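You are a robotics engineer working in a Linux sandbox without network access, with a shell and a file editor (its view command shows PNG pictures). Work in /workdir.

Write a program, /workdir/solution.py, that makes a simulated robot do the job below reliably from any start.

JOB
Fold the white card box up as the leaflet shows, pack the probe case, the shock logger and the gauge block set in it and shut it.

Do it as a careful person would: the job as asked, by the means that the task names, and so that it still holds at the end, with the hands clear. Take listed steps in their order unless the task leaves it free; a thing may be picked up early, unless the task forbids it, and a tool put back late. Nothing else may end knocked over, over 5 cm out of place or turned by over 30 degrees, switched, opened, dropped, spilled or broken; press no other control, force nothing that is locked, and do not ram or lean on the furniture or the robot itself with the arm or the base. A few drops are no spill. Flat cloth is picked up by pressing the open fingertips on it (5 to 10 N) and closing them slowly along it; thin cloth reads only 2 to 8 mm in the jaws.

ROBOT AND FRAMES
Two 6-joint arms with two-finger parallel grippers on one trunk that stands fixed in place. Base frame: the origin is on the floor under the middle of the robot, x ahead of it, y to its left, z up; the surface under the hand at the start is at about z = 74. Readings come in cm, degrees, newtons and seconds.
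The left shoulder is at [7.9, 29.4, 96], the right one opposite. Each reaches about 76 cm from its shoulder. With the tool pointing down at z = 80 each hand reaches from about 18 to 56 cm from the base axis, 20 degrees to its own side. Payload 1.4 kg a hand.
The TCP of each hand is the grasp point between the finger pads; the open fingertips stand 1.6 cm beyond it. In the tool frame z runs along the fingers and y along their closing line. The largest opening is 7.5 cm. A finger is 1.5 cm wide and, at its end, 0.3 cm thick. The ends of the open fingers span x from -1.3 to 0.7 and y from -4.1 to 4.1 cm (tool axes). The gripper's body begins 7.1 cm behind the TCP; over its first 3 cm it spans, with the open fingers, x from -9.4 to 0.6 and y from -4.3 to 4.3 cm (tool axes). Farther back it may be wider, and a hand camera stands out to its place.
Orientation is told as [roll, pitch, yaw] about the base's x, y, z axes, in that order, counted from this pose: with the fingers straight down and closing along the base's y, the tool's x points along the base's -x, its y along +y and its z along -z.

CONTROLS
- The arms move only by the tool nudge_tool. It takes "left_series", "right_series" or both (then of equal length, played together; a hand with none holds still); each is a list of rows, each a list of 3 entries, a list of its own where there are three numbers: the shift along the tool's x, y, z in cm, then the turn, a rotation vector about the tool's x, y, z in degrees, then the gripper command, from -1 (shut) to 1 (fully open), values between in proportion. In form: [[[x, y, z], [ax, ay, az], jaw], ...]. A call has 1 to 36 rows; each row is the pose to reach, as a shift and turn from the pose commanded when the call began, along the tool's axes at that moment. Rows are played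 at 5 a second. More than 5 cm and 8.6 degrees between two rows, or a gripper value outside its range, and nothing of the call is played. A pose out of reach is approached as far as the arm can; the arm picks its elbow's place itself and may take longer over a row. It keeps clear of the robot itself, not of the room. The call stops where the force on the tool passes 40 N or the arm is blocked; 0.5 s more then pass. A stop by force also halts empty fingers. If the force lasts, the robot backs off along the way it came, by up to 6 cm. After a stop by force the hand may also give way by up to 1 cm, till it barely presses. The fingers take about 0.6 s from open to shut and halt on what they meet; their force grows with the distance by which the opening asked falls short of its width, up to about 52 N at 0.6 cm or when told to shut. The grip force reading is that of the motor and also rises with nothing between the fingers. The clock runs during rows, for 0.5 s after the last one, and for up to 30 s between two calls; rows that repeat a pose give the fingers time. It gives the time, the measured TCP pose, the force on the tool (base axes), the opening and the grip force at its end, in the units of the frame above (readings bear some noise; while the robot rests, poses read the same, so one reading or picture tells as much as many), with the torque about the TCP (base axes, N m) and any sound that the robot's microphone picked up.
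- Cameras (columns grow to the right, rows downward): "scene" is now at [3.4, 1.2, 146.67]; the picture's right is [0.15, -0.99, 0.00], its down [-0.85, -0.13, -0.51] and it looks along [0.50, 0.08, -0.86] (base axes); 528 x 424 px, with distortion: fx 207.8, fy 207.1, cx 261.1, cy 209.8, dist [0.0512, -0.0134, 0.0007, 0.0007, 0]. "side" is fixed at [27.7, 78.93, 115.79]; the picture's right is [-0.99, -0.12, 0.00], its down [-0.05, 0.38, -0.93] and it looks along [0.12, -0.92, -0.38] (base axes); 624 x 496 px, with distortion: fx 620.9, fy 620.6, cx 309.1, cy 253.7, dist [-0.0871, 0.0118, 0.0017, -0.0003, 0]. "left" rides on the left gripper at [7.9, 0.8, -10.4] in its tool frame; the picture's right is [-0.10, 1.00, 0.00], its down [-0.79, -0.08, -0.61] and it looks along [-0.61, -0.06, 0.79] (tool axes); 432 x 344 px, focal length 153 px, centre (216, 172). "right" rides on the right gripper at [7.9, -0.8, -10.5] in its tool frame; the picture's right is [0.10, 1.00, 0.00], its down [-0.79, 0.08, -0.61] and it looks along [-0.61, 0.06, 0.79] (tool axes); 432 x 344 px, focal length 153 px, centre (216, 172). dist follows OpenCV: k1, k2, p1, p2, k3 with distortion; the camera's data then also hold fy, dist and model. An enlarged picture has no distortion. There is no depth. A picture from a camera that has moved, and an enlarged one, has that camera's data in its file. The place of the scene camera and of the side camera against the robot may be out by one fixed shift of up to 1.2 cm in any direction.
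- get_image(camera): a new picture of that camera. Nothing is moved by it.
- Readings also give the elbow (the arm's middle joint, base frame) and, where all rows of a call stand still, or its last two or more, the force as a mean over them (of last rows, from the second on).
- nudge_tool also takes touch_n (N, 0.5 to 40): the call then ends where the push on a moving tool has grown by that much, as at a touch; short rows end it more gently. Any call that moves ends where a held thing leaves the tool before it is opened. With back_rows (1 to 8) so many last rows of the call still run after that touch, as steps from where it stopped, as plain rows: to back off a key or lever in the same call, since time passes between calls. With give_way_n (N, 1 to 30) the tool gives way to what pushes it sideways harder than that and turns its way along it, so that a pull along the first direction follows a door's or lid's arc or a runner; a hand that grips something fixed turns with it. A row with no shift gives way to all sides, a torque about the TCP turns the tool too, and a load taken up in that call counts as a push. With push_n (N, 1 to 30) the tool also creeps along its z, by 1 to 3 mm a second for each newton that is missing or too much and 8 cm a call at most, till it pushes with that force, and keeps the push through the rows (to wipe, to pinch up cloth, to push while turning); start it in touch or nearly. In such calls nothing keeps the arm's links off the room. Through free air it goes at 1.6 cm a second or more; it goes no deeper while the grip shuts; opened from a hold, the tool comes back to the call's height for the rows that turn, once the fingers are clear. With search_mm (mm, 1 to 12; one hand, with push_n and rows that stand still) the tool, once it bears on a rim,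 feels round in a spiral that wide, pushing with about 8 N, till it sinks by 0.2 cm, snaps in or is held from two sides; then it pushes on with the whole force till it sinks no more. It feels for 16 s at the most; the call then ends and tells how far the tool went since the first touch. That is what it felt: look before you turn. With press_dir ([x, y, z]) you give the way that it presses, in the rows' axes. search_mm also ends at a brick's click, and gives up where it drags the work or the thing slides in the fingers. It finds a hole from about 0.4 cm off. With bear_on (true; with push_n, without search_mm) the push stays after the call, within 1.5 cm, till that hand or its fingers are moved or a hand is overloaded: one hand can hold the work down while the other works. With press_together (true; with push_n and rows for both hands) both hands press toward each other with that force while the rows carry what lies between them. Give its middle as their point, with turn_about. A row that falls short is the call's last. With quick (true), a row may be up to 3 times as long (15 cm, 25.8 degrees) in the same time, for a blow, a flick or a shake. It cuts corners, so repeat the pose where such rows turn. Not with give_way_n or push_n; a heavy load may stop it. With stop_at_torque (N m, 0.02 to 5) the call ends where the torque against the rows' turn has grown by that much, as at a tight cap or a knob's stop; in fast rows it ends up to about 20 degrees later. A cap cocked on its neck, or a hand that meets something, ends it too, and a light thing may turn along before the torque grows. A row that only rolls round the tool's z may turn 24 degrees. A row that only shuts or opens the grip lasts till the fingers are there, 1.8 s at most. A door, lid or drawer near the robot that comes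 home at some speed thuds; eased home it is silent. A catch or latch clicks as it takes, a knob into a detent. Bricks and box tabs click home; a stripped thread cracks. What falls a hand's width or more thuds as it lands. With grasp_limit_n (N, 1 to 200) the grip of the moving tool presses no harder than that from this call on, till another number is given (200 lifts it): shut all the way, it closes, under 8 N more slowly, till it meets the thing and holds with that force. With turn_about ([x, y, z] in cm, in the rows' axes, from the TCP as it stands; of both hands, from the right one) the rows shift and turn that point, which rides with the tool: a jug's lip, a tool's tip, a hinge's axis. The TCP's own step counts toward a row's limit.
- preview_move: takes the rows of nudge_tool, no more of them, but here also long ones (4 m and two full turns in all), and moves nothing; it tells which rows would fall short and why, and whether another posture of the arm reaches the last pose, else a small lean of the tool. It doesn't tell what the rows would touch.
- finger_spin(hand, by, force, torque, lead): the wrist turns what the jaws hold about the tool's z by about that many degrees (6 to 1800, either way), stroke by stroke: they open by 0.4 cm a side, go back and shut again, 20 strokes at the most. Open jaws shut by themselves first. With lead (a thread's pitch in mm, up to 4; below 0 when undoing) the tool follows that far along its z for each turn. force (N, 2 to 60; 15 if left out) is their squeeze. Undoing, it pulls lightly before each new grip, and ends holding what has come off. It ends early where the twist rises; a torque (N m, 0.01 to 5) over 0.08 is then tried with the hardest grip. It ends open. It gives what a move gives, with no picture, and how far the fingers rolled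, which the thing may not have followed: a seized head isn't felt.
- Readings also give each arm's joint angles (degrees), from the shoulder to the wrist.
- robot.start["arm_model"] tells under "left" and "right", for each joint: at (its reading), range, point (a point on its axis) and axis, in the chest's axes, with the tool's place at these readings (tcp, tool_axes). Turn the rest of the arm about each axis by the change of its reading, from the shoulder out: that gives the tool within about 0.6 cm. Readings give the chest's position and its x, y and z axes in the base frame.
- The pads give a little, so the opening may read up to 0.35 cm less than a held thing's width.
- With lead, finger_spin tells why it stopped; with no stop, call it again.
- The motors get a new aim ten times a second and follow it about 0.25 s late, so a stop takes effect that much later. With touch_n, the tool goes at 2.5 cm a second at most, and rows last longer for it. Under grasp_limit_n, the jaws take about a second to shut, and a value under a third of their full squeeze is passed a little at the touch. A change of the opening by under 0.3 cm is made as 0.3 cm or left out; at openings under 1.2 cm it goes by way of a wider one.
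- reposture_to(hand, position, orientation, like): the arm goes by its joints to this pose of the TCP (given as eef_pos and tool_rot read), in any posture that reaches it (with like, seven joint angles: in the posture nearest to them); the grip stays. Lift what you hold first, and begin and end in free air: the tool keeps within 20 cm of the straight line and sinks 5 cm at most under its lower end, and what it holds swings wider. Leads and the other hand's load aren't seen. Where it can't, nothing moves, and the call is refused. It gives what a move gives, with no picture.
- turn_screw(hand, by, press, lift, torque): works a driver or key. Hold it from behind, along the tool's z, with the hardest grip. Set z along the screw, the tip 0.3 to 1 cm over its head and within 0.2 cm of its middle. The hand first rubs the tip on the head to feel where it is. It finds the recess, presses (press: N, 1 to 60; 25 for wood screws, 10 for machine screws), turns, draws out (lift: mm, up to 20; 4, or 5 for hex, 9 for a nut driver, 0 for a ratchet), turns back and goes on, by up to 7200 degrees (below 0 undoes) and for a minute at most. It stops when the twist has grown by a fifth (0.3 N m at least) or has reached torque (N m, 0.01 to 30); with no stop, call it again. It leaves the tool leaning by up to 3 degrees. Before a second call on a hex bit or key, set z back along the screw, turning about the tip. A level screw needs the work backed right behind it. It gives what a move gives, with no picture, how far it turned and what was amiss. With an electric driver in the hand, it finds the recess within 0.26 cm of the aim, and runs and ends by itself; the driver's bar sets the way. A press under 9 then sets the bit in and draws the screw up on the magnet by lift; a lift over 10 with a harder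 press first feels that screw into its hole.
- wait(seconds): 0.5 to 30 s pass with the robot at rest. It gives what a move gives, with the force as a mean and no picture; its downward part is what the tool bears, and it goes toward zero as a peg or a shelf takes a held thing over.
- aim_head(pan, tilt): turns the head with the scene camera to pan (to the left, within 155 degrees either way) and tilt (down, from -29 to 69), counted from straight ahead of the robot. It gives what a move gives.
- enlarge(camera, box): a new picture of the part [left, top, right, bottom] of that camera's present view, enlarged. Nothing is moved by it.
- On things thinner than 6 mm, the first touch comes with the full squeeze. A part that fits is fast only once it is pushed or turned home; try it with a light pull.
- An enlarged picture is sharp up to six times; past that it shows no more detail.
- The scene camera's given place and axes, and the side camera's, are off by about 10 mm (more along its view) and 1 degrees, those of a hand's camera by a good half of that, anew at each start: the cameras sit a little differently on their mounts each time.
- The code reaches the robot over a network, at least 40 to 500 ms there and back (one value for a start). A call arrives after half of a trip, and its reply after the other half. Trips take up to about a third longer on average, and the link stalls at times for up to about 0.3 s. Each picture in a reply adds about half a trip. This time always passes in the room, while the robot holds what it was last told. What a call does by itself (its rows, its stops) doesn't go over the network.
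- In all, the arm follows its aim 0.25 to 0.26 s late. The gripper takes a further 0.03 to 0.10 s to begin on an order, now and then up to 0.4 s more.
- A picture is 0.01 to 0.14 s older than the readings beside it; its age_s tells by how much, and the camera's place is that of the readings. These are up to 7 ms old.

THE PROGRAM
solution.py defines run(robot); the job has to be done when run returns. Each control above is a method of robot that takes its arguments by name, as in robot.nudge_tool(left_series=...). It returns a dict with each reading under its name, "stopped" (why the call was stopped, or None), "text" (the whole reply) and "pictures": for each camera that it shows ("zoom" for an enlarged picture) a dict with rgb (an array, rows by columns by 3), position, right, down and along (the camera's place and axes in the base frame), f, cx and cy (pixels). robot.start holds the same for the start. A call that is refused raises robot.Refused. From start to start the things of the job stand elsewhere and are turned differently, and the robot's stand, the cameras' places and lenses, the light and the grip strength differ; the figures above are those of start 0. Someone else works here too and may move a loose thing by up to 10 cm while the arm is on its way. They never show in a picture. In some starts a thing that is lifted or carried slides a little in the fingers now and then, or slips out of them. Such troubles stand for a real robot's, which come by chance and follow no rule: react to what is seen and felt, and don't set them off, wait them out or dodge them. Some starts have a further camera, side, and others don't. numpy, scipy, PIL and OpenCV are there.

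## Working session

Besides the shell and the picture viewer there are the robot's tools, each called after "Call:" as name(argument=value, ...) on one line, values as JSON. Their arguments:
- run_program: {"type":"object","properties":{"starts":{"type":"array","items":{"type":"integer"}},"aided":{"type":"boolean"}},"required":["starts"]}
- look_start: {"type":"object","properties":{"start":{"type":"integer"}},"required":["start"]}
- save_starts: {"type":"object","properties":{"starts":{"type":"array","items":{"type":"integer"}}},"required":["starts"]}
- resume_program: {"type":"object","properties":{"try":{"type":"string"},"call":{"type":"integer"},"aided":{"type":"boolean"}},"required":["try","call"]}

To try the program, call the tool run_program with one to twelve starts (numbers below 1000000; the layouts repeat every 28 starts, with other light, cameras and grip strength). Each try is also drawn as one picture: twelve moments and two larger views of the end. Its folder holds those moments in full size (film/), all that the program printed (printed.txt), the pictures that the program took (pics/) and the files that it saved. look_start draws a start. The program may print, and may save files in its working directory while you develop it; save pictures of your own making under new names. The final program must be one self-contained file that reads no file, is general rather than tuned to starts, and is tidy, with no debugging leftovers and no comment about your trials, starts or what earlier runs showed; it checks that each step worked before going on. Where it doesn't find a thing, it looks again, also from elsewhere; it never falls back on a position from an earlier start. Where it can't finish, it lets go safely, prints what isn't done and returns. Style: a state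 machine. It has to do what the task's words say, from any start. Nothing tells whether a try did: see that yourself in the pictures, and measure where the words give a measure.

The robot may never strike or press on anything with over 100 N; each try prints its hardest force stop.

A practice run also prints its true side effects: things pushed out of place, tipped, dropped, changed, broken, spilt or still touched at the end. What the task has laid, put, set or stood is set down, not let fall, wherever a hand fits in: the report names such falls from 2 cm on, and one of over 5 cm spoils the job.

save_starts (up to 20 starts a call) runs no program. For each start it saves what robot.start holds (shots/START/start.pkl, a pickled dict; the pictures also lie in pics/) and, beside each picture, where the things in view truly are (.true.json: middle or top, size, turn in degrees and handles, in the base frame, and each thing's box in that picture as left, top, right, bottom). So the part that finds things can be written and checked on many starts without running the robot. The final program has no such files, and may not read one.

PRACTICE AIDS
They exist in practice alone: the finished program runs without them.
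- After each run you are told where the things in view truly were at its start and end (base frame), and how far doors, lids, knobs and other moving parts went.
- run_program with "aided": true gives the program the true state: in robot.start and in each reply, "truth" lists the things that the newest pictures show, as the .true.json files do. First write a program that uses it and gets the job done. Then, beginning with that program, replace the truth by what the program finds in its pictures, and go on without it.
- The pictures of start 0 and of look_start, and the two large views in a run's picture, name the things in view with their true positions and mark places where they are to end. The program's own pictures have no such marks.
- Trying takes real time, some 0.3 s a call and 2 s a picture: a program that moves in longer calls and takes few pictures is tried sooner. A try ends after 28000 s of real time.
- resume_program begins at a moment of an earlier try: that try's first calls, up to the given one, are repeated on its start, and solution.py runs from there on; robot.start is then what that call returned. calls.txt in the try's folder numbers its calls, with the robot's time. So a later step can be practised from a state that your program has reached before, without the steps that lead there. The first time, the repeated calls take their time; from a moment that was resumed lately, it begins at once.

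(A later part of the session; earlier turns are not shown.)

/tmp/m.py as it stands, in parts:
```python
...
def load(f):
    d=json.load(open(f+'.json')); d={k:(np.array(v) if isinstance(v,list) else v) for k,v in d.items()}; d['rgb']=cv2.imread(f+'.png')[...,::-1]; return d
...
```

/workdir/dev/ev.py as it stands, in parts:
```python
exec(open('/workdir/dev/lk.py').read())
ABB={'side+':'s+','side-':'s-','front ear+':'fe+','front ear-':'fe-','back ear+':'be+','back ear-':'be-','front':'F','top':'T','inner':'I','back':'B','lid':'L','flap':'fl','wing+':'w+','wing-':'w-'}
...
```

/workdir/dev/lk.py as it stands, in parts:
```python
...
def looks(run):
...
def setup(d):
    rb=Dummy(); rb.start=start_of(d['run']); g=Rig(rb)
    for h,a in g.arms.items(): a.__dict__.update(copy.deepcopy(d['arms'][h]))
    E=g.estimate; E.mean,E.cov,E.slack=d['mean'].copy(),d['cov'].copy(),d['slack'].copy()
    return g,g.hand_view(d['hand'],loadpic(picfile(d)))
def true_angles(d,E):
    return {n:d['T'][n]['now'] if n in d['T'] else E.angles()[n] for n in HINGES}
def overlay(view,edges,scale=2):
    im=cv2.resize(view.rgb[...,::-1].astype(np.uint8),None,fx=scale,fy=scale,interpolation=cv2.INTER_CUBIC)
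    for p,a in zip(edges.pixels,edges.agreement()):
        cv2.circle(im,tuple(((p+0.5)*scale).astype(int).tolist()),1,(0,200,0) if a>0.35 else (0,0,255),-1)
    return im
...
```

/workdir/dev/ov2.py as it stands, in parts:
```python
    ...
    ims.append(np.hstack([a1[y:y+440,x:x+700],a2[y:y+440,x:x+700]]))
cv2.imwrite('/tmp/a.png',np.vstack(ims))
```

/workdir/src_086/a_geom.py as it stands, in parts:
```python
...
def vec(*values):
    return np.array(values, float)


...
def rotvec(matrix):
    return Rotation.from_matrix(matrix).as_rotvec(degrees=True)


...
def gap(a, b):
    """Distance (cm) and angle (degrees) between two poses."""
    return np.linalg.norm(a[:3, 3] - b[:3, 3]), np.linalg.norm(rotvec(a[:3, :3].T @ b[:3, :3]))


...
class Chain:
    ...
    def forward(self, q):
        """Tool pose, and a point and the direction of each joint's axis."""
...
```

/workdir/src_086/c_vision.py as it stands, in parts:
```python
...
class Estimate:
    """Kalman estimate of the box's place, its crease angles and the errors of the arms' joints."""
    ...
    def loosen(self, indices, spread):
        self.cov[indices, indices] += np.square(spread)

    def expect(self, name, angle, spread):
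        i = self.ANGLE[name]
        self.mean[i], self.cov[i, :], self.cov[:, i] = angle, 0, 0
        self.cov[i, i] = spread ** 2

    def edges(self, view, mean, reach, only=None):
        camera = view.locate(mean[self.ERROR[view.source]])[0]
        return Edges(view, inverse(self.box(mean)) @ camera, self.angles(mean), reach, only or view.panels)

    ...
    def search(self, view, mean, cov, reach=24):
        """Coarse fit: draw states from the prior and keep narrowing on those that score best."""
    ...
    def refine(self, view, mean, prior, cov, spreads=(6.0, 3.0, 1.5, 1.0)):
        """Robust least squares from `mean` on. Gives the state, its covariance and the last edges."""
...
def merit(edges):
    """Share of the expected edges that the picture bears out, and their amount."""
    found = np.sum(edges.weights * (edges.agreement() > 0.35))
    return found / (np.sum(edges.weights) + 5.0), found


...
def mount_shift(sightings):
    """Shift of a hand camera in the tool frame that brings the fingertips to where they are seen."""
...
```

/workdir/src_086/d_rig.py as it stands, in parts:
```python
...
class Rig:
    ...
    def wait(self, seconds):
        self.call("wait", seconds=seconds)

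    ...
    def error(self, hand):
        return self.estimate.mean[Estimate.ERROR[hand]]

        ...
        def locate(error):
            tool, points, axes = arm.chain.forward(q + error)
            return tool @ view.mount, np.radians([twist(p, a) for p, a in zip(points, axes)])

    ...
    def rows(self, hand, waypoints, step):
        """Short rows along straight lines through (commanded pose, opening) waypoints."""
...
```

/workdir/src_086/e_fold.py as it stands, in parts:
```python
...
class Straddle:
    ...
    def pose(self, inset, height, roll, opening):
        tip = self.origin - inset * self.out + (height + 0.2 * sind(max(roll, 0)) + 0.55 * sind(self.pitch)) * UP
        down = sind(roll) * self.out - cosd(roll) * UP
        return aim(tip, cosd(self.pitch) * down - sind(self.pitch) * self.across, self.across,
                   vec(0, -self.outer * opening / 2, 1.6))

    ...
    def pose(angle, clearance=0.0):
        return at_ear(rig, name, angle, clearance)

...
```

```bash
cd /workdir; cut -c1-230 runs/086_start8/log.txt
```

```text
== checkpoint find_blank call 0 t 0 real 0
4 #4 survey [ 51.6 -20.8  80. ] 0.95
9 #7 look r m0.95 box 50.6 -22.5 y79 t0 (-0.0 -0.3 +0)| 
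20 #11 look l m0.95 box 50.6 -22.5 y79 t0 (-0.4 +0.8 +0)| 
== checkpoint fold_sides call 11 t 20 real 19
20 #11 place side+: [ 50.2 -21.7  79. ] 104.9 -> [ 46.   -22.    78.97] 4.8
20 #11 place side-: [ 50.2 -21.7  79. ] 104.9 -> [ 46.   -22.    78.97] 4.8
20 #11 place side+: [ 50.2 -21.7  79. ] 104.9 -> [ 46.   -22.    78.97] 4.8
30 #14 look r m0.94 box 50.6 -22.5 y79 t0 (-0.3 +0.8 +0)| 
40 #18 look r m0.92 box 48.1 -22.6 y80 t0 (-0.2 +0.6 +0)| 
40 #18 place side+: [ 47.9 -22.   80.4] 4.2 -> [ 46.   -22.    80.41] 4.2
49 #21 look l m0.15 box 48.1 -22.6 y80 t0 (-0.2 +0.6 +0)| 
49 #22 TROUBLE the box is not where it was: l [17.6 -3.1  8. ] [15.5  2.5  7.9] w6.0 g0 F[2 3 0]  
60 #27 survey [ 49.2 -20.8  80. ] 0.96
65 #30 look r m0.95 box 48.1 -22.6 y80 t0 (-0.3 +0.6 +1)| 
== again fold_sides
65 #30 place side+: [ 47.8 -22.   80.5] 4.1 -> [ 46.   -21.    80.51] 4.0
65 #30 place side-: [ 47.8 -22.   80.5] 104.1 -> [ 46.   -21.    80.51] 4.0
65 #30 place side+: [ 47.8 -22.   80.5] 4.1 -> [ 46.   -21.    80.51] 4.0
75 #33 look l m0.85 box 48.1 -22.6 y80 t0 (-0.2 +0.6 +1)| 
77 #35 look l m0.84 box 48.1 -22.6 y80 t0 (-0.2 +1.0 +1)| 
85 #38 look r m0.92 box 48.1 -22.6 y80 t0 (+0.0 +0.9 +1)| 
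87 #40 look r m0.92 box 48.1 -22.6 y80 t0 (+0.1 +0.8 +2)| 
101 #45 look r m0.95 box 48.1 -22.7 y80 t0 (-0.1 +0.7 +2)| s+=10
104 #47 look r m0.91 box 48.1 -22.7 y80 t0 (+0.0 +0.7 +2)| s+=10
119 #52 look r m0.94 box 48.1 -22.7 y80 t0 (-0.0 +0.6 +2)| s+=25
121 #54 look r m0.89 box 48.1 -22.7 y80 t0 (-0.0 +0.6 +2)| s+=25
139 #60 look r m0.95 box 48.1 -22.7 y80 t0 (+0.0 +0.6 +2)| s+=46
142 #62 look r m0.92 box 48.1 -22.7 y80 t0 (+0.0 +0.6 +2)| s+=46
160 #68 look r m0.90 box 48.0 -22.7 y80 t0 (+0.0 +0.7 +2)| s+=70
162 #70 look r m0.89 box 48.0 -22.7 y80 t0 (+0.0 +0.7 +2)| s+=70
173 #76 crushed: l [17.9 -1.8 -0.3] [15.8  3.8 -0.3] w6.0 g0 F[ 1  1 13] r [-2.   5.8  2.2] [-1.8 -1.7  1.5] w7.5 g1 F[ 1  6 13]  s+=146(70) fe+=-20(0) be+=-21(0)
187 #80 look r m0.88 box 48.0 -22.7 y80 t0 (+0.0 +0.7 +2)| s+=89 fe+=-16 be+=-16
187 #80 place side-: [ 48.  -22.   81.7] 108.6 -> [ 43. -22.  75.] 5.2
197 #84 look r m0.81 box 48.0 -22.7 y80 t0 (+0.0 +0.6 +2)| s+=89 fe+=-16 be+=-16
206 #88 look r m0.93 box 43.3 -22.5 y74 t0 (-0.2 +0.4 +2)| s+=89 fe+=-16 be+=-16
206 #88 place side-: [ 43.1 -22.1  75.8] 5.3 -> [ 43. -22.  75.] 5.2
216 #91 look l m0.88 box 43.3 -22.5 y74 t0 (-0.2 +0.4 +1)| s+=89 fe+=-16 be+=-16
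218 #93 look l m0.86 box 43.3 -22.5 y74 t0 (-0.2 +0.4 +1)| s+=89 fe+=-16 be+=-16
226 #96 look r m0.93 box 43.3 -22.5 y74 t0 (-0.2 +0.4 +1)| s+=89 fe+=-16 be+=-16
229 #98 look r m0.73 box 43.3 -22.5 y74 t0 (-0.2 +0.4 +1)| s+=89 fe+=-16 be+=-16?
245 #103 look r m0.94 box 43.3 -22.6 y74 t0 (-0.2 +0.3 +1)| s+=89 fe+=-16 be+=-16 s-=10(1)
248 #105 look r m0.74 box 43.3 -22.6 y74 t0 (-0.2 +0.2 +1)| s+=89 fe+=-16 be+=-16? s-=10(2)
264 #110 look r m0.91 box 43.4 -22.6 y74 t0 (-0.2 +0.2 +1)| s+=89 fe+=-16 be+=-16 s-=18(4)
267 #112 look r m0.73 box 43.4 -22.6 y74 t0 (-0.4 +0.3 +1)| s+=89 fe+=-16 be+=-16? s-=18(6)
283 #117 look r m0.91 box 43.4 -22.7 y74 t0 (-0.2 +0.3 +1)| s+=89 fe+=-16 be+=-16 s-=32
286 #119 look r m0.80 box 43.4 -22.7 y74 t0 (-0.1 +0.3 +1)| s+=89 fe+=-16 be+=-16? s-=32
306 #125 look r m0.89 box 43.5 -22.8 y74 t0 (-0.2 +0.4 +1)| s+=89 fe+=-16 be+=-16 s-=71
308 #127 look r m0.85 box 43.5 -22.8 y74 t0 (-0.2 +0.4 +1)| s+=89 fe+=-16 be+=-16? s-=71
321 #133 crushed: l [17.2 -1.7  0. ] [15.1  3.9  0. ] w6.0 g0 F[ 1  1 14] r [-2.7  2.5  0.9] [-2.6 -5.   1.5] w7.5 g0 F[ 0 -5 18]  s+=89 fe+=-16 be+=-16 s-=148(71) fe-=-24(0) be-=-25(0)
335 #137 look r m0.73 box 43.5 -22.7 y74 t0 (-0.3 +0.3 +1)| s+=89 fe+=-16 be+=-16 s-=94 fe-=-36(-18) be-=-36(-18)
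== checkpoint fold_front_ears call 138 t 339 real 461
339 #138 place front ear+: [ 43.2 -22.4  74.9] 111.2 -> [ 40. -22.  84.] 7.3
347 #141 look r m0.91 box 43.5 -22.7 y74 t0 (-0.2 +0.2 +1)| s+=89 fe+=-16 be+=-16 s-=94 fe-=-36 be-=-36(-18)
356 #145 look r m0.94 box 40.2 -22.6 y83 t0 (-0.2 +0.1 +1)| s+=89 fe+=-16 be+=-16 s-=94 fe-=-36 be-=-36(-18)
356 #145 place front ear+: [ 40.  -22.5  84.1] 7.8 -> [ 40. -22.  84.] 7.3
359 #147 look r m0.74 box 40.2 -22.6 y83 t0 (-0.2 +0.2 +1)| s+=89 fe+=-16 be+=-16 s-=94 fe-=-36 be-=-36(-17)
363 #149 look r m0.78 box 40.2 -22.6 y83 t0 (-0.1 +0.2 +1)| s+=89 fe+=-16 be+=-16 s-=94 fe-=-36 be-=-36(-17)
372 #152 look l m0.93 box 40.2 -22.6 y83 t0 (-0.3 +0.4 +2)| s+=89 fe+=-16 be+=-16 s-=94 fe-=-36? be-=-36(-18)
382 #155 front ear+: l [2.7 6.1 2.8] [2.7 6.1 2.8] w0.0 g42 F[3 3 2] r [-5.3  3.2  0.6] [-5.2 -2.8  0.5] w6.0 g0 F[-2 -1 17]  s+=87(91) fe+=153(-15) be+=-16 s-=94 fe-=-36? be-=-36(-18)
399 #158 look l m0.80 box 40.2 -22.6 y83 t0 (-0.4 +0.4 +1)| s+=76(91) fe+=86(111) be+=-16 s-=94 fe-=-36 be-=-36(-19)
399 #158 place front ear-: [ 39.8 -22.2  84.5] 107.6 -> [ 39. -21.  90.] 8.6
411 #162 look r m0.77 box 40.2 -22.6 y83 t0 (-1.9 +0.3 +1)| s+=76(89) fe+=86(109) be+=-16 s-=94 fe-=-36 be-=-36(-19)
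421 #166 look r m0.70 box 38.4 -21.4 y88 t0 (-1.7 +0.3 +0)| s+=88 fe+=86(109) be+=-16 s-=94 fe-=-36 be-=-36(-19)
421 #166 place front ear-: [ 36.7 -21.1  88.4] 16.6 -> [ 39. -21.  90.] 8.6
424 #168 look r m0.66 box 38.4 -21.4 y88 t0 (-1.6 +0.4 +0)| s+=88 fe+=86(109) be+=-16 s-=94 fe-=-36 be-=-36(-19)
435 #172 look r m0.94 box 39.9 -21.5 y88 t0 (-0.9 +0.5 +2)| s+=88(93) fe+=86(110) be+=-16 s-=94 fe-=-36 be-=-36(-19)
435 #172 place front ear-: [ 39.  -21.   89.6] 8.4 -> [ 39. -21.  90.] 8.6
439 #174 look r m0.74 box 39.9 -21.5 y88 t0 (-0.9 +0.4 +2)| s+=88(93) fe+=86(109) be+=-16 s-=94 fe-=-36 be-=-36(-19)
442 #176 look r m0.74 box 39.9 -21.5 y88 t0 (-0.9 +0.4 +2)| s+=88(93) fe+=86(109) be+=-16 s-=94 fe-=-36 be-=-36(-19)
451 #179 look l m0.12 box 39.9 -21.5 y88 t0 (-0.9 +0.4 +2)| s+=88(93) fe+=86(109) be+=-16 s-=94 fe-=-36 be-=-36(-19)
451 #180 TROUBLE the box is not where it was: l [ 10.  -12.5   8.2] [ 10.  -12.5   8.2] w0.0 g42 F[2 3 1] r [-5.2  3.7  0.6] [-5.  -2.2  0.6] w6.0 g0 F[ 0  0 15]  s+=88(93) fe+=86(109) be+=-16 s-=93 fe-=-36 be-=-36(-19)
463 #185 survey [ 40.8 -20.   89. ] 0.80
469 #190 look r m0.85 box 39.7 -21.5 y88 t0 (-1.6 +0.7 +2)| s+=88 fe+=86(109) be+=-16 s-=93 fe-=-36 be-=-36(-19)
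== again fold_front_ears
469 #190 place front ear-: [ 38.1 -20.8  89.8] 8.4 -> [ 38. -20.  87.] 6.2
475 #192 look r m0.72 box 39.7 -21.5 y88 t0 (-1.5 +0.8 +1)| s+=88 fe+=86(109) be+=-16 s-=93 fe-=-36 be-=-36(-18)
478 #194 look r m0.74 box 39.7 -21.5 y88 t0 (-1.3 +0.7 +2)| s+=88 fe+=86(109) be+=-16 s-=93 fe-=-36 be-=-36(-19)
488 #197 look l m0.12 box 39.7 -21.5 y88 t0 (-1.3 +0.7 +2)| s+=88 fe+=86(109) be+=-16 s-=90(93) fe-=-31(-37) be-=-36(-19)
488 #198 TROUBLE the box is not where it was: l [  9.9 -12.5   7.6] [  9.9 -12.5   7.6] w0.0 g44 F[5 2 3] r [-5.   4.4  0.4] [-4.8 -1.6  0.3] w6.0 g0 F[-1 -1 14]  s+=88 fe+=86(109) be+=-16 s-=88(93) fe-=-27(-37) be-=-36(-19)
real 688 t 500
```

```bash
cd /workdir; cat > /tmp/v.py <<'E'
exec(open('/workdir/dev/lk.py').read())
L=looks('086_start8')
ims=[]
for d in L:
    if d['n'] in (11,21,33,158,179,197) and d['hand']=='left' or d['n'] in (162,166):
        g,v=setup(d); E=g.estimate
        ed=E.edges(v,E.mean,3)
        im=overlay(v,ed,1.5)
        print(d['n'],d['hand'],g.error(d['hand']).round(1),g.arms[d['hand']].q.round(),np.sqrt(np.diag(E.cov))[Estimate.ERROR[d['hand']]].round(1),E.slack,g.arms[d['hand']].mount_shift.round(2))
        cv2.putText(im,str(d['n']),(10,30),0,1,(0,255,255),2); ims.append(im)
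while len(ims)%3: ims.append(ims[0]*0)
cv2.imwrite('/tmp/a.png',np.vstack([np.hstack(ims[i:i+3]) for i in range(0,len(ims),3)]))
E
python3 /tmp/v.py
```

```text
11 left [0. 0. 0. 0. 0. 0.] [44. 57. 54. 24. 90.  0.] [0.7 1.  1.  2.5 2.5 2.5] [0. 0. 0.] [ 0.04  0.02 -0.29]
21 left [ 0.7  0.7 -0.1  1.7  4.7 -2.5] [ 36.  72.  23.  62.  68. -38.] [0.4 0.5 0.9 0.5 1.  1.1] [0. 0. 0.] [ 0.04  0.02 -0.29]
33 left [ 0.7  0.7 -0.1  1.7  4.7 -2.5] [ 36.  70.  31.  59.  69. -38.] [0.4 0.5 0.9 0.9 1.2 1.3] [0. 0. 0.] [ 0.04  0.02 -0.29]
158 left [ 1.1  0.8 -0.4  1.4  5.2 -0.8] [ 47.  38.  92.  14.  57. -42.] [0.3 0.5 0.8 0.6 0.4 0.5] [0.3 0.3 1. ] [ 0.04  0.02 -0.29]
162 right [ 1.6 -1.1  0.9 -0.5  1.5 -0.7] [ 25.  12. 125.  43.  88. -57.] [0.4 0.3 0.5 0.5 0.2 0.6] [0. 0. 0.] [-0.31 -0.56 -0.1 ]
166 right [ 1.5 -0.8  1.4 -0.   0.5 -0.9] [ 30.   8. 130.  42.  90. -57.] [0.5 0.4 0.6 0.6 0.4 0.9] [0.57 0.57 2.55] [-0.31 -0.56 -0.1 ]
179 left [ 1.1  0.8 -0.4  1.4  5.2 -0.8] [ 34.  77.  19.  51.  53. -36.] [0.3 0.4 0.8 0.6 0.4 0.6] [0. 0. 0.] [ 0.04  0.02 -0.29]
197 left [ 1.1  0.8 -0.4  1.4  5.2 -0.8] [ 34.  78.  18.  52.  52. -36.] [0.3 0.5 0.8 0.9 0.9 1. ] [0. 0. 0.] [ 0.04  0.02 -0.29]
```

View /tmp/a.png

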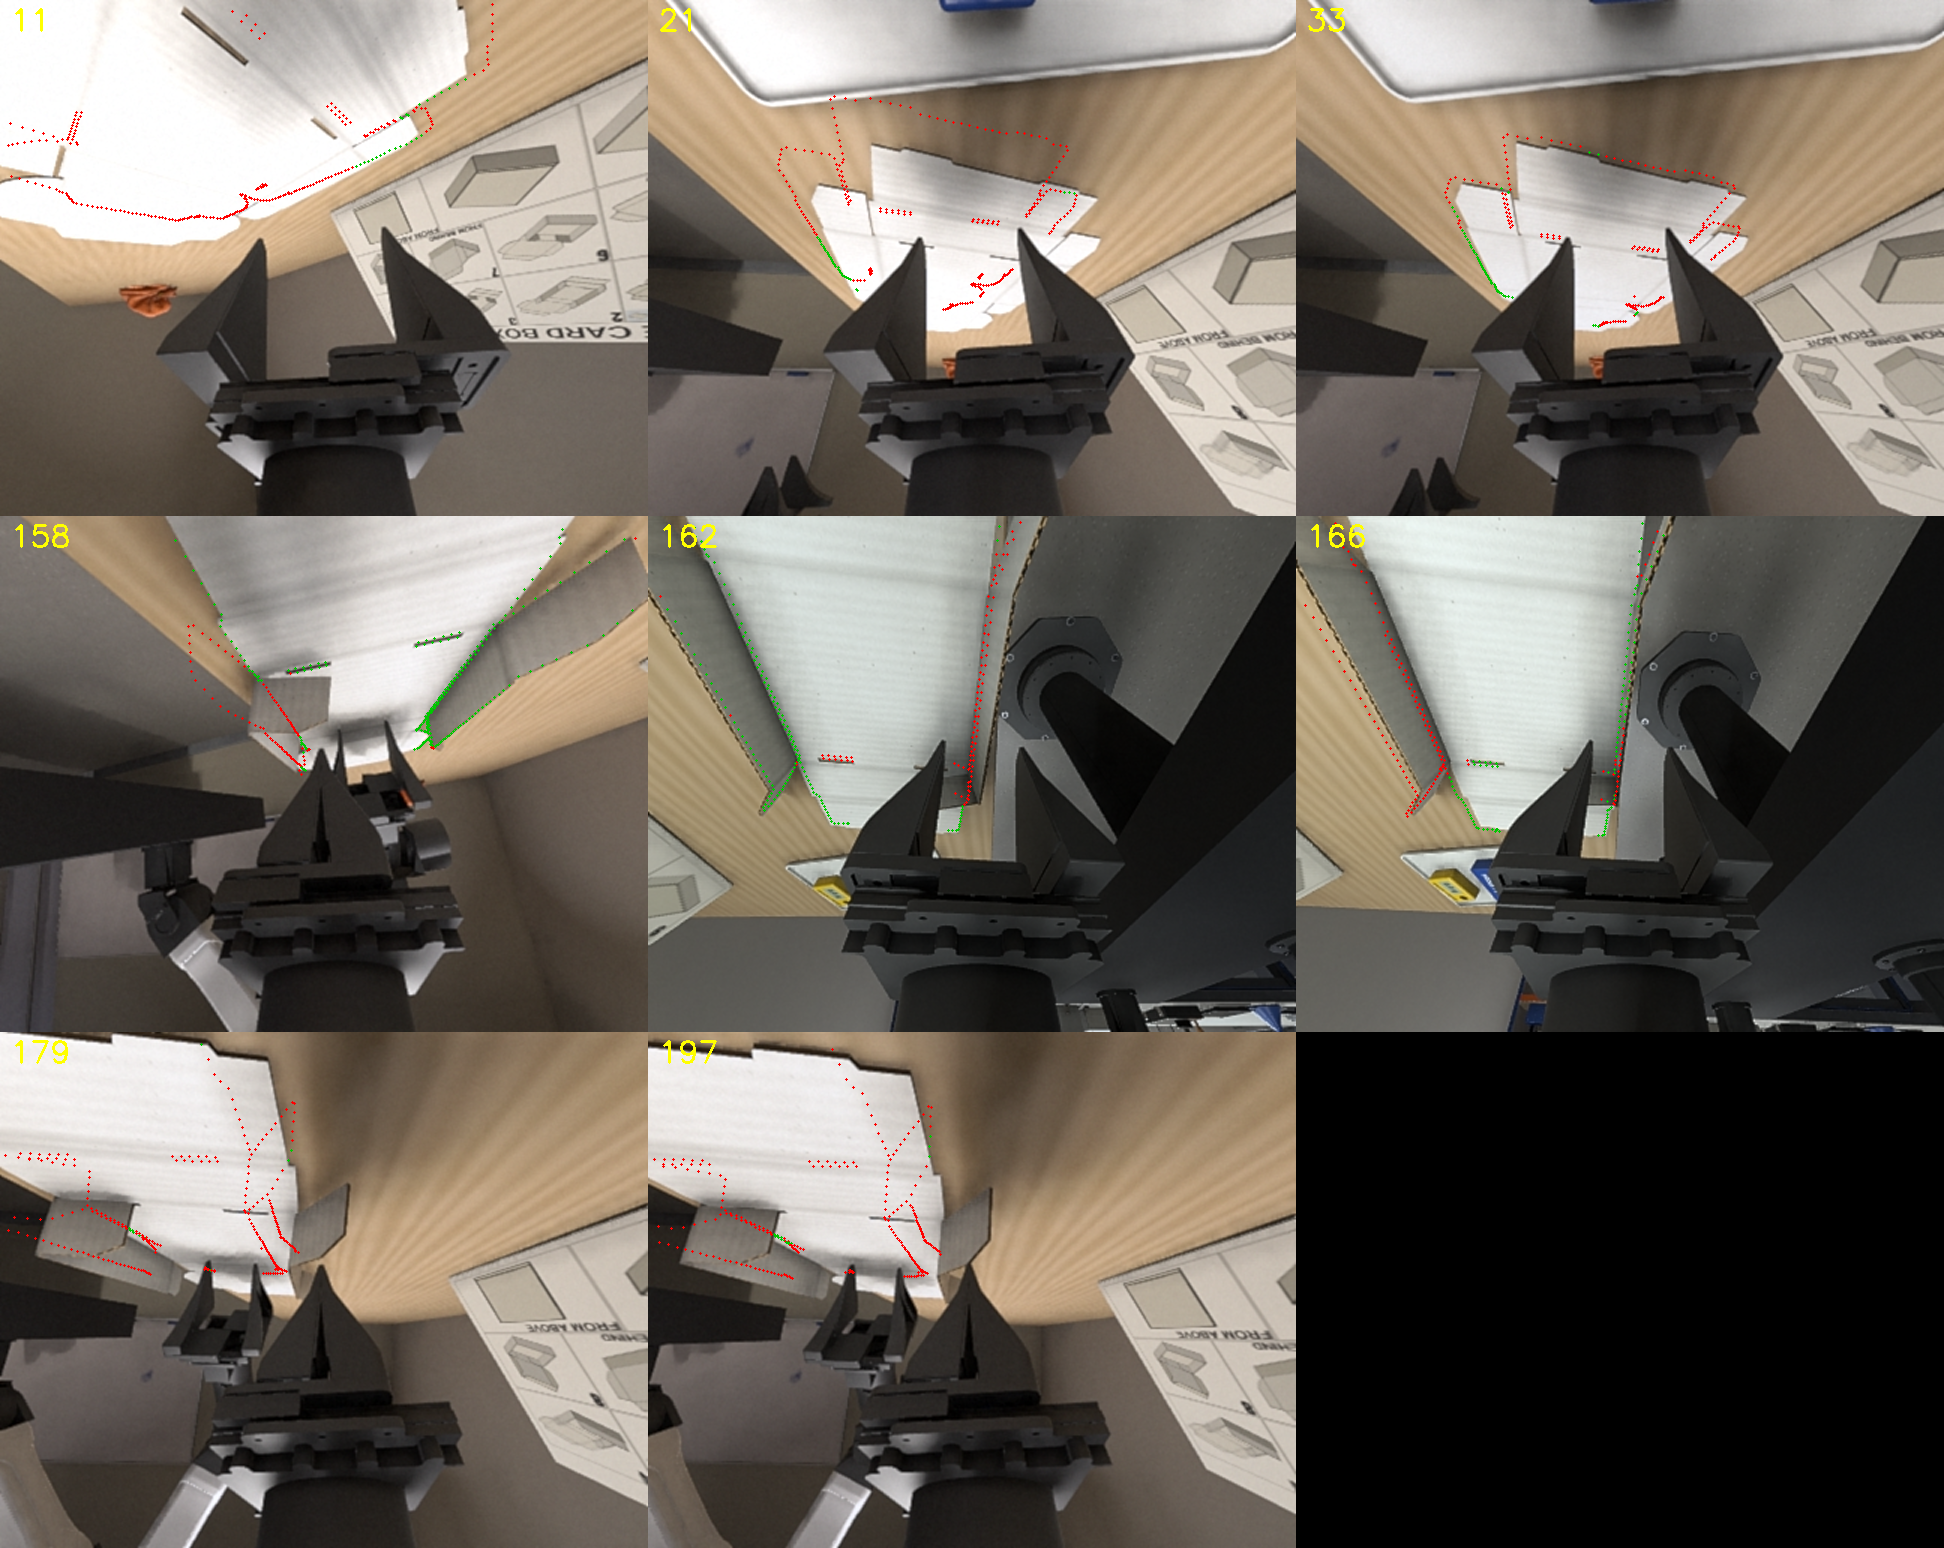

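```bash
cd /workdir; cat > /tmp/v.py <<'E'
exec(open('/workdir/dev/lk.py').read())
np.set_printoptions(precision=2,suppress=True,linewidth=200)
L=looks('086_start8')
for d in L:
    if d['hand']=='left':
        g,v=setup(d); a=g.arms['left']
        P=a.chain.forward(a.q)[0]
        print(d['n'],a.q.round(1),'fk',np.round(gap(P,a.pose),2),'cmd',np.round(gap(a.command,a.pose),2),'mount',v.mount[:3,3],rotvec(v.mount[:3,:3]),a.pose[:3,3], json.load(open(d['file']+'.json')).get('age_s'))
E
python3 /tmp/v.py; sed -n 18,24p runs/086_start8/calls.txt | cut -c1-400
```

```text
11 [44.2 56.8 53.6 24.2 90.3  0.1] fk [0. 0.] cmd [0.18 0.37] mount [  7.98   0.89 -10.73] [-28.53 -31.32  91.82] [ 51.36 -13.98  87.53] 0.051
21 [ 35.5  72.2  23.2  62.   68.5 -37.9] fk [0.   0.02] cmd [0.21 0.05] mount [  7.88   0.69 -11.06] [-28.19 -31.26  91.83] [51.17 -6.7  84.4 ] 0.047
33 [ 35.8  70.   30.7  59.1  68.6 -37.5] fk [0.   0.01] cmd [0.15 0.24] mount [  8.42   0.67 -10.51] [-27.32 -30.96  91.3 ] [50.09 -6.24 82.77] 0.045
35 [ 35.9  70.7  38.9  48.5  68.3 -38.2] fk [0. 0.] cmd [0.24 0.44] mount [  8.17   0.94 -10.77] [-28.53 -31.17  91.69] [50.65 -6.77 78.78] 0.045
91 [ 37.8  59.2  48.4  52.3  67.6 -41.4] fk [0. 0.] cmd [0.09 0.15] mount [  7.91   0.83 -10.72] [-28.38 -31.34  91.9 ] [47.18 -6.59 84.25] 0.047
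93 [ 38.   63.7  54.   42.5  67.3 -41.9] fk [0. 0.] cmd [0.24 0.24] mount [  8.01   0.89 -10.78] [-28.5  -31.22  91.81] [47.21 -6.85 78.05] 0.042
152 [ 59.5  28.5 108.2  10.8  77.6 -37.4] fk [0. 0.] cmd [0.14 0.18] mount [  8.1    0.81 -10.7 ] [-28.31 -31.27  91.8 ] [ 28.43 -10.04  83.22] 0.021
158 [ 47.2  38.1  92.3  14.4  56.9 -42.4] fk [0. 0.] cmd [0.83 1.11] mount [  8.4    0.48 -10.72] [-27.73 -31.12  91.41] [ 36.12 -12.22  84.88] 0.032
179 [ 33.9  77.1  19.2  50.9  52.5 -36.1] fk [0.   0.01] cmd [0.16 0.41] mount [  7.26   1.01 -11.2 ] [-29.44 -31.7   92.59] [ 52.76 -11.19  84.66] 0.04
197 [ 34.1  78.2  17.9  51.6  52.4 -36.1] fk [0.   0.01] cmd [0.15 0.28] mount [  7.39   1.27 -11.21] [-29.74 -31.79  92.97] [ 52.58 -11.28  84.15] 0.041
18 40.6 s get_image
19 45.0 s nudge_tool
20 49.5 s nudge_tool
21 49.8 s get_image
22 52.5 s get_image
23 55.0 s nudge_tool
24 59.4 s nudge_tool
```

```bash
cd /workdir; cat > /tmp/v.py <<'E'
exec(open('/workdir/dev/lk.py').read())
np.set_printoptions(precision=2,suppress=True,linewidth=200)
L=looks('086_start8')
for d in L:
    if d['hand']=='left' and d['n'] in (21,33,35,179,197,152,91):
        g,v=setup(d); E=g.estimate
        for n,a in true_angles(d,E).items(): E.expect(n,a,0.5)
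        b=d['T']['white card box']; E.mean[:3]=b['centre'][0]-0.2,b['centre'][1]+0.5,b['yaw']%360-90+1.5
        E.cov[:3,:]=0;E.cov[:,:3]=0;E.cov[[0,1,2],[0,1,2]]=0.01
        idx=Estimate.ERROR['left']; E.loosen(idx,vec(2,3,3,3,3,3))
        best=(0,)
        for k in range(40):
            m=E.mean.copy(); m[idx]+=np.random.randn(6)*vec(2,2,2,2,2,2)*(k>0)
            m=E.search(v,m,E.cov/3); m,c,ed=E.refine(v,m,E.mean,E.cov)
            s,am=merit(ed)
            if s*am>best[0]: best=(s*am,s,m)
            if s>0.85: break
        m=best[2]; a=g.arms['left']
        A=v.locate(E.mean[idx])[0]; B=v.locate(m[idx])[0]
        print(d['n'],'merit %.2f'%best[1],'prior',E.mean[idx],'fit',m[idx],'shift',(B-A)[:3,3],'rot',rotvec(B[:3,:3]@A[:3,:3].T))
E
python3 /tmp/v.py; cat runs/086_start8/pics/*_left.json | head -c 600; ls runs/086_start8/pics | head -20
```

```text
21 merit 0.87 prior [ 0.71  0.67 -0.05  1.68  4.65 -2.49] fit [ 1.14  2.14  2.6   3.44  5.37 -1.25] shift [-1.52  0.56 -1.97] rot [3.97 4.82 0.92]
33 merit 0.85 prior [ 0.71  0.67 -0.05  1.68  4.68 -2.47] fit [ 1.12  0.51  1.46  1.52  5.07 -0.97] shift [-0.78 -0.07 -0.39] rot [0.93 1.33 1.08]
35 merit 0.85 prior [ 0.88  1.15  0.17  2.37  4.79 -2.1 ] fit [ 1.27  0.21  0.43  1.15  5.2  -0.91] shift [-0.01 -0.56  0.63] rot [-0.93 -1.26  0.82]
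91 merit 0.87 prior [ 1.2   0.85 -0.18  1.3   4.85 -0.88] fit [ 1.07  0.36 -0.05  1.5   5.03 -0.93] shift [0.04 0.15 0.36] rot [ 0.03 -0.25  0.14]
152 merit 0.95 prior [ 1.34  0.61 -0.34  1.23  5.15 -0.7 ] fit [ 0.97  1.24 -0.69  1.18  5.36 -1.07] shift [ 0.32  0.06 -0.19] rot [ 0.33 -0.23  0.16]
179 merit 0.70 prior [ 1.14  0.77 -0.43  1.37  5.23 -0.76] fit [ 1.01  1.71  2.5   5.25  6.   -1.91] shift [-1.49  1.51 -2.05] rot [ 5.03  5.21 -0.4 ]
197 merit 0.72 prior [ 1.13  0.76 -0.4   1.35  5.21 -0.82] fit [ 1.13  1.94  2.44  5.23  5.89 -1.76] shift [-1.63  1.42 -2.21] rot [ 5.06  5.49 -0.4 ]
{"position": [20.33, 44.42, 105.61], "right": [0.0975, 0.9951, 0.0087], "down": [0.7887, -0.0826, 0.6093], "along": [0.607, -0.0526, -0.7929], "f": 152.6, "cx": 216.0, "cy": 172.0, "age_s": 0.038}{"position": [42.58, -4.35, 89.21], "right": [0.7382, 0.6707, 0.0734], "down": [0.0278, -0.139, 0.9899], "along": [0.6741, -0.7286, -0.1213], "f": 152.6, "cx": 216.0, "cy": 172.0, "age_s": 0.051}{"position": [49.5, 5.46, 89.61], "right": [0.9928, 0.118, 0.0191], "down": [0.026, -0.3683, 0.9293], "along": [0.1168, -0.9221, -0.3688], "f": 152.6, "cx": 216.0, "cy": 172.0, "age_s": 0.047}{"position": [48.000_left.json
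000_left.png
000_right.json
000_right.png
000_scene.json
000_scene.png
000_side.json
000_side.png
003_scene.json
003_scene.png
004_zoom.json
004_zoom.png
007_zoom.json
007_zoom.png
008_right.json
008_right.png
012_zoom.json
012_zoom.png
013_left.json
013_left.png
```

```bash
cd /workdir; cat > /tmp/v.py <<'E'
exec(open('/workdir/dev/lk.py').read())
np.set_printoptions(precision=2,suppress=True,linewidth=200)
import re
for run in ('086_start0','086_start16','086_start12'):
    L=looks(run); M={}; rows=[]
    for i,d in enumerate(L[:-1]):
        g,v=setup(d); h=d['hand']; M.setdefault(h,[]).append(v.mount)
        idx=Estimate.ERROR[h]
        A=v.locate(d['mean'][idx])[0]; B=v.locate(L[i+1]['mean'][idx])[0]
        rows.append((h,v.mount,gap(A,B),d['n'],g.arms[h].q[2]))
    for h in M:
        med=np.median([m[:3,3] for m in M[h]],axis=0)
        x=np.array([(np.linalg.norm(m[:3,3]-med),*gp,q) for hh,m,gp,n,q in rows if hh==h])
        print(run,h,len(x),'mount gap pct',np.percentile(x[:,0],[25,50,75,90,100]),'innov cm',np.percentile(x[:,1],[50,75,90,100]),'deg',np.percentile(x[:,2],[50,75,90,100]),'corr',np.corrcoef(x[:,0],x[:,2])[0,1].round(2), 'big:',[(round(a,1),round(c,1),int(q)) for a,b,c,q in x if c>2.2])
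E
python3 /tmp/v.py
```

```text
086_start0 right 75 mount gap pct [0.04 0.06 0.11 0.13 0.27] innov cm [0.06 0.11 0.25 0.4 ] deg [0.18 0.33 0.58 1.25] corr 0.16 big: []
086_start0 left 35 mount gap pct [0.04 0.05 0.08 0.17 0.19] innov cm [0.05 0.13 0.23 0.36] deg [0.13 0.41 0.95 1.97] corr 0.58 big: []
086_start16 right 90 mount gap pct [0.04 0.06 0.12 0.16 0.31] innov cm [0.06 0.11 0.16 0.69] deg [0.17 0.35 0.44 2.17] corr 0.0 big: []
086_start16 left 34 mount gap pct [0.05 0.06 0.1  0.17 0.2 ] innov cm [0.06 0.16 0.24 1.02] deg [0.18 0.62 1.03 4.95] corr 0.02 big: [(np.float64(0.0), np.float64(5.0), 89)]
086_start12 right 79 mount gap pct [0.04 0.05 0.11 0.13 0.27] innov cm [0.05 0.1  0.17 1.25] deg [0.16 0.27 0.52 5.36] corr 0.04 big: [(np.float64(0.1), np.float64(5.4), 71)]
086_start12 left 34 mount gap pct [0.06 0.07 0.11 0.15 0.17] innov cm [0.04 0.08 0.2  0.65] deg [0.15 0.35 0.66 1.59] corr 0.05 big: []
```

```bash
cd /workdir; for s in 0 16 12; do echo == $s; grep -A1 "ear[+-]: l" runs/086_start$s/log.txt | cut -c1-220; done; grep -h "ear[+-]: l" -A1 runs/085*/log.txt | grep front -A1 | cut -c1-220
```

```text
== 0
315 #131 front ear+: l [3.9 6.5 1.4] [3.9 6.5 1.4] w0.0 g35 F[ 0 -2  0] r [-5.3  2.7  0.6] [-5.2 -3.3  0.6] w6.0 g0 F[-3  0 17]  s+=86 fe+=154(-12) be+=-13 s-=90 fe-=-22 be-=-22
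332 #134 look l m0.88 box 39.4 -13.9 y89 t0 (+0.5 +0.4 +1)| s+=85 fe+=93(99) be+=-13 s-=90 fe-=-22 be-=-22
--
346 #139 front ear-: l [ 4.2 -7.1  1.1] [ 4.2 -7.1  1.1] w0.0 g35 F[2 2 0] r [-5.2  2.7  0.6] [-5.1 -3.3  0.6] w6.0 g0 F[-2  1 17]  s+=85 fe+=93(99) be+=-13 s-=87(92) fe-=152(-22) be-=-22
363 #142 look l m0.85 box 39.4 -13.9 y89 t0 (+0.5 +0.4 +1)| s+=85 fe+=93(99) be+=-13 s-=87(91) fe-=91(101) be-=-22
--
567 #231 back ear+: l [ 8.3 -0.3  1.7] [ 7.4 -0.3  1.7] w0.8 g52 F[-1  0  6] r [-3.9  6.3  1.1] [-3.9  6.3  1.1] w0.0 g36 F[ 0 -2  0]  F=90 T=82 I=99(93) s+=89 fe+=90 be+=153(-14) s-=90 fe-=90 be-=-22
584 #234 look r m0.89 box 41.9 -12.7 y87 t0 (+0.5 -0.0 -1)| F=90 T=82 I=99(94) s+=89 fe+=90 be+=91 s-=90 fe-=90 be-=-22?
--
602 #239 back ear-: l [ 8.4 -0.4  1.7] [ 7.5 -0.4  1.7] w0.8 g52 F[0 0 7] r [-3.8 -7.2  0.8] [-3.8 -7.2  0.8] w0.0 g37 F[-2  2  0]  F=90 T=82 I=99(93) s+=89 fe+=90 be+=91 s-=90 fe-=90 be-=150(-23)
620 #242 look r m0.91 box 41.9 -12.7 y87 t0 (+0.6 +0.2 -1)| F=90 T=82 I=99(94) s+=89 fe+=90 be+=91 s-=90 fe-=90 be-=90
== 16
286 #124 front ear+: l [4.2 7.  0.9] [4.2 7.  0.9] w0.0 g43 F[5 5 1] r [-5.1  3.1  0.7] [-5.1 -2.8  0.7] w5.9 g0 F[-2  1 17]  s+=86(89) fe+=150(-13) be+=-14 s-=88 fe-=-18 be-=-19
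303 #127 look l m0.74 box 39.1 -18.0 y81 t0 (-0.0 +0.6 -1)| s+=86 fe+=90 be+=-14 s-=88 fe-=-18 be-=-19
--
350 #145 front ear-: l [ 4.2 -6.7  1.1] [ 4.2 -6.7  1.1] w0.0 g43 F[3 3 1] r [-5.   3.1  0.7] [-4.9 -2.9  0.7] w6.0 g0 F[-2  2 19]  s+=89 fe+=90 be+=-14 s-=86(89) fe-=154(-18) be-=-19
367 #148 look l m0.83 box 35.0 -16.8 y83 t0 (+0.3 +0.6 +0)| s+=89 fe+=90 be+=-14 s-=85(89) fe-=92(101) be-=-19
--
594 #245 back ear+: l [ 8.  -0.4  1.9] [ 7.2 -0.4  1.9] w0.9 g56 F[ 0 -1  6] r [-4.6  6.4  1.1] [-4.6  6.4  1.1] w0.0 g42 F[ 1 -2 -1]  F=90 T=84 I=96 s+=90 fe+=90 be+=145(-16) s-=90 fe-=90 be-=-19
610 #248 look r m0.83 box 42.5 -11.2 y77 t0 (+0.4 -0.4 -1)| F=90 T=84 I=96 s+=90 fe+=90 be+=87 s-=90 fe-=90 be-=-19?
--
663 #265 back ear-: l [ 8.3 -0.2  1.9] [ 7.4 -0.2  1.9] w0.9 g56 F[0 1 6] r [-3.9 -6.7  1.1] [-3.9 -6.7  1.1] w0.0 g43 F[-2  3  0]  F=90 T=84 I=97(92) s+=90 fe+=90 be+=87 s-=90 fe-=90 be-=151(-19)
681 #268 look r m0.86 box 37.8 -11.9 y88 t0 (+0.2 -0.0 -1)| F=90 T=84 I=97(92) s+=90 fe+=90 be+=87 s-=90 fe-=90 be-=90
== 12
289 #135 front ear+: l [3.9 8.6 1.2] [3.9 8.6 1.2] w0.0 g39 F[1 1 1] r [-6.3  4.7  0.3] [-6.4 -1.3  0.3] w6.0 g0 F[-2  1 17]  s+=86 fe+=150(-13) be+=-14 s-=89 fe-=-15 be-=-16
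305 #138 look l m0.92 box 41.2 -10.4 y90 t0 (-1.5 -0.8 -1)| s+=85 fe+=88(98) be+=-14 s-=89 fe-=-15 be-=-16
--
319 #143 front ear-: l [ 3.2 -5.3  0.8] [ 3.2 -5.3  0.8] w0.0 g39 F[1 2 0] r [-6.3  4.6  0.3] [-6.4 -1.3  0.3] w6.0 g0 F[-1  1 16]  s+=85 fe+=88(98) be+=-14 s-=86(90) fe-=153(-16) be-=-16
336 #146 look l m0.87 box 41.2 -10.4 y90 t0 (-1.5 -0.8 -1)| s+=85(89) fe+=88(97) be+=-14 s-=86(90) fe-=92(101) be-=-16
--
536 #244 back ear+: l [7.5 1.  1.9] [6.6 1.1 1.9] w0.9 g56 F[1 1 7] r [-4.7  8.4  1.1] [-4.7  8.4  1.1] w0.0 g43 F[ 0 -3 -1]  F=90 T=82 I=98(94) s+=89 fe+=90 be+=155(-16) s-=89 fe-=90 be-=-15
552 #247 look r m0.90 box 41.2 -12.0 y90 t0 (-1.3 -0.9 -1)| F=90 T=82 I=98(94) s+=89 fe+=90 be+=93 s-=89 fe-=90 be-=-15?
--
568 #252 back ear-: l [7.5 1.  1.9] [6.6 1.  1.9] w0.9 g56 F[0 0 7] r [-4.8 -5.   0.9] [-4.8 -5.   0.9] w0.0 g43 F[-1  2  1]  F=90 T=82 I=98(93) s+=89 fe+=90 be+=93 s-=89 fe-=90 be-=152(-16)
586 #255 look r m0.93 box 41.2 -12.0 y90 t0 (-1.5 -0.9 -1)| F=90 T=82 I=98(93) s+=89 fe+=90 be+=93 s-=89 fe-=90 be-=91
270 #115 front ear+: l [4.  6.5 1.3] [4.  6.5 1.3] w0.0 g37 F[1 0 0] r [-5.2  3.   0.6] [-5.1 -3.   0.5] w6.0 g0 F[-1  3 17]  s+=86 fe+=152(-13) be+=-14 s-=91 fe-=-22 be-=-23
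287 #118 look l m0.90 box 39.2 -13.6 y89 t0 (+0.3 +0.4 +1)| s+=86 fe+=92(99) be+=-14 s-=91 fe-=-22 be-=-23
--
301 #123 front ear-: l [ 4.4 -7.   0.9] [ 4.4 -7.   0.9] w0.0 g37 F[3 2 1] r [-5.3  3.   0.6] [-5.2 -3.   0.5] w6.0 g0 F[-1  2 18]  s+=86 fe+=92(99) be+=-14 s-=88(92) fe-=152(-23) be-=-23
319 #126 look l m0.89 box 39.2 -13.6 y89 t0 (+0.3 +0.4 +1)| s+=86 fe+=92(99) be+=-14 s-=88(92) fe-=91(98) be-=-23
--
307 #132 front ear+: l [4.3 6.8 1.2] [4.3 6.8 1.2] w0.0 g42 F[-1 -1  0] r [-4.9  2.9  0.7] [-4.9 -3.   0.7] w6.0 g0 F[-2  2 19]  s+=86 fe+=151(-13) be+=-14 s-=89 fe-=-28 be-=-29
324 #135 look l m0.75 box 38.8 -17.7 y81 t0 (+0.1 +0.5 +0)| s+=86 fe+=91(98) be+=-14 s-=89 fe-=-28 be-=-29
--
372 #153 front ear-: l [ 4.4 -6.4  0.6] [ 4.4 -6.4  0.6] w0.0 g43 F[2 2 1] r [-4.9  2.9  0.7] [-5.  -3.   0.7] w5.9 g0 F[-3 -1 20]  s+=89 fe+=91(98) be+=-14 s-=90 fe-=146(-29) be-=-29
390 #156 look l m0.87 box 35.9 -16.6 y84 t0 (+0.2 +0.3 -1)| s+=89 fe+=91(97) be+=-14 s-=89 fe-=87(92) be-=-28
--
306 #129 front ear+: l [4.2 6.6 1.4] [4.2 6.6 1.4] w0.0 g42 F[2 0 1] r [-4.8  2.8  0.7] [-4.8 -3.2  0.6] w6.0 g0 F[-1  1 16]  s+=86 fe+=150(-13) be+=-15 s-=90 fe-=-22 be-=-22
323 #132 look l m0.89 box 39.7 -11.4 y90 t0 (+0.5 +0.6 +1)| s+=85 fe+=90(84) be+=-15 s-=90 fe-=-22 be-=-22
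--
338 #137 front ear-: l [ 4.4 -7.3  1. ] [ 4.4 -7.3  1. ] w0.0 g42 F[2 2 0] r [-4.9  2.8  0.7] [-4.8 -3.2  0.6] w6.0 g0 F[-2  1 17]  s+=85 fe+=90(84) be+=-15 s-=87(93) fe-=155(-22) be-=-22
356 #140 look l m0.67 box 39.7 -11.4 y90 t0 (+0.6 +0.6 +1)| s+=85 fe+=90(84) be+=-15 s-=87(92) fe-=93(105) be-=-22
--
276 #134 front ear+: l [4.7 7.6 1.1] [4.7 7.6 1.1] w0.0 g44 F[-1 -1  0] r [-5.   3.7  0.5] [-4.9 -2.3  0.5] w6.0 g0 F[-2  1 19]  s+=87 fe+=154(-14) be+=-15 s-=90 fe-=-20? be-=-20
292 #137 look l m0.90 box 40.3 -11.9 y89 t0 (-0.6 +0.6 +1)| s+=86 fe+=93(99) be+=-15 s-=90 fe-=-20 be-=-20
--
307 #142 front ear-: l [ 4.6 -6.   0.9] [ 4.6 -6.   0.9] w0.0 g44 F[-1 -2 -2] r [-5.1  3.6  0.5] [-5.  -2.4  0.5] w6.0 g0 F[-3  1 17]  s+=86 fe+=93(99) be+=-15 s-=88(91) fe-=154(-20) be-=-20
323 #145 look l m0.85 box 40.4 -11.9 y89 t0 (-0.8 +0.7 +1)| s+=86 fe+=93(99) be+=-15 s-=87(91) fe-=92(100) be-=-20
```

```bash
cd /workdir; cp solution.py /tmp/solution_086.py; cat > solution.py <<'E'
import numpy as np
def run(robot):
    r=robot.start
    print(r['t'],r['left_eef_pos'],r['left_joint angles'])
    for k in range(8):
        p=robot.get_image(camera='left'); print('pic',p.get('t'),np.round(p['pictures']['left']['position'],2))
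        r=robot.wait(seconds=0.5); print(r['t'],r['left_eef_pos'],r['left_joint angles'])
    print(p['text'])
E
```

```text
(no output)
```

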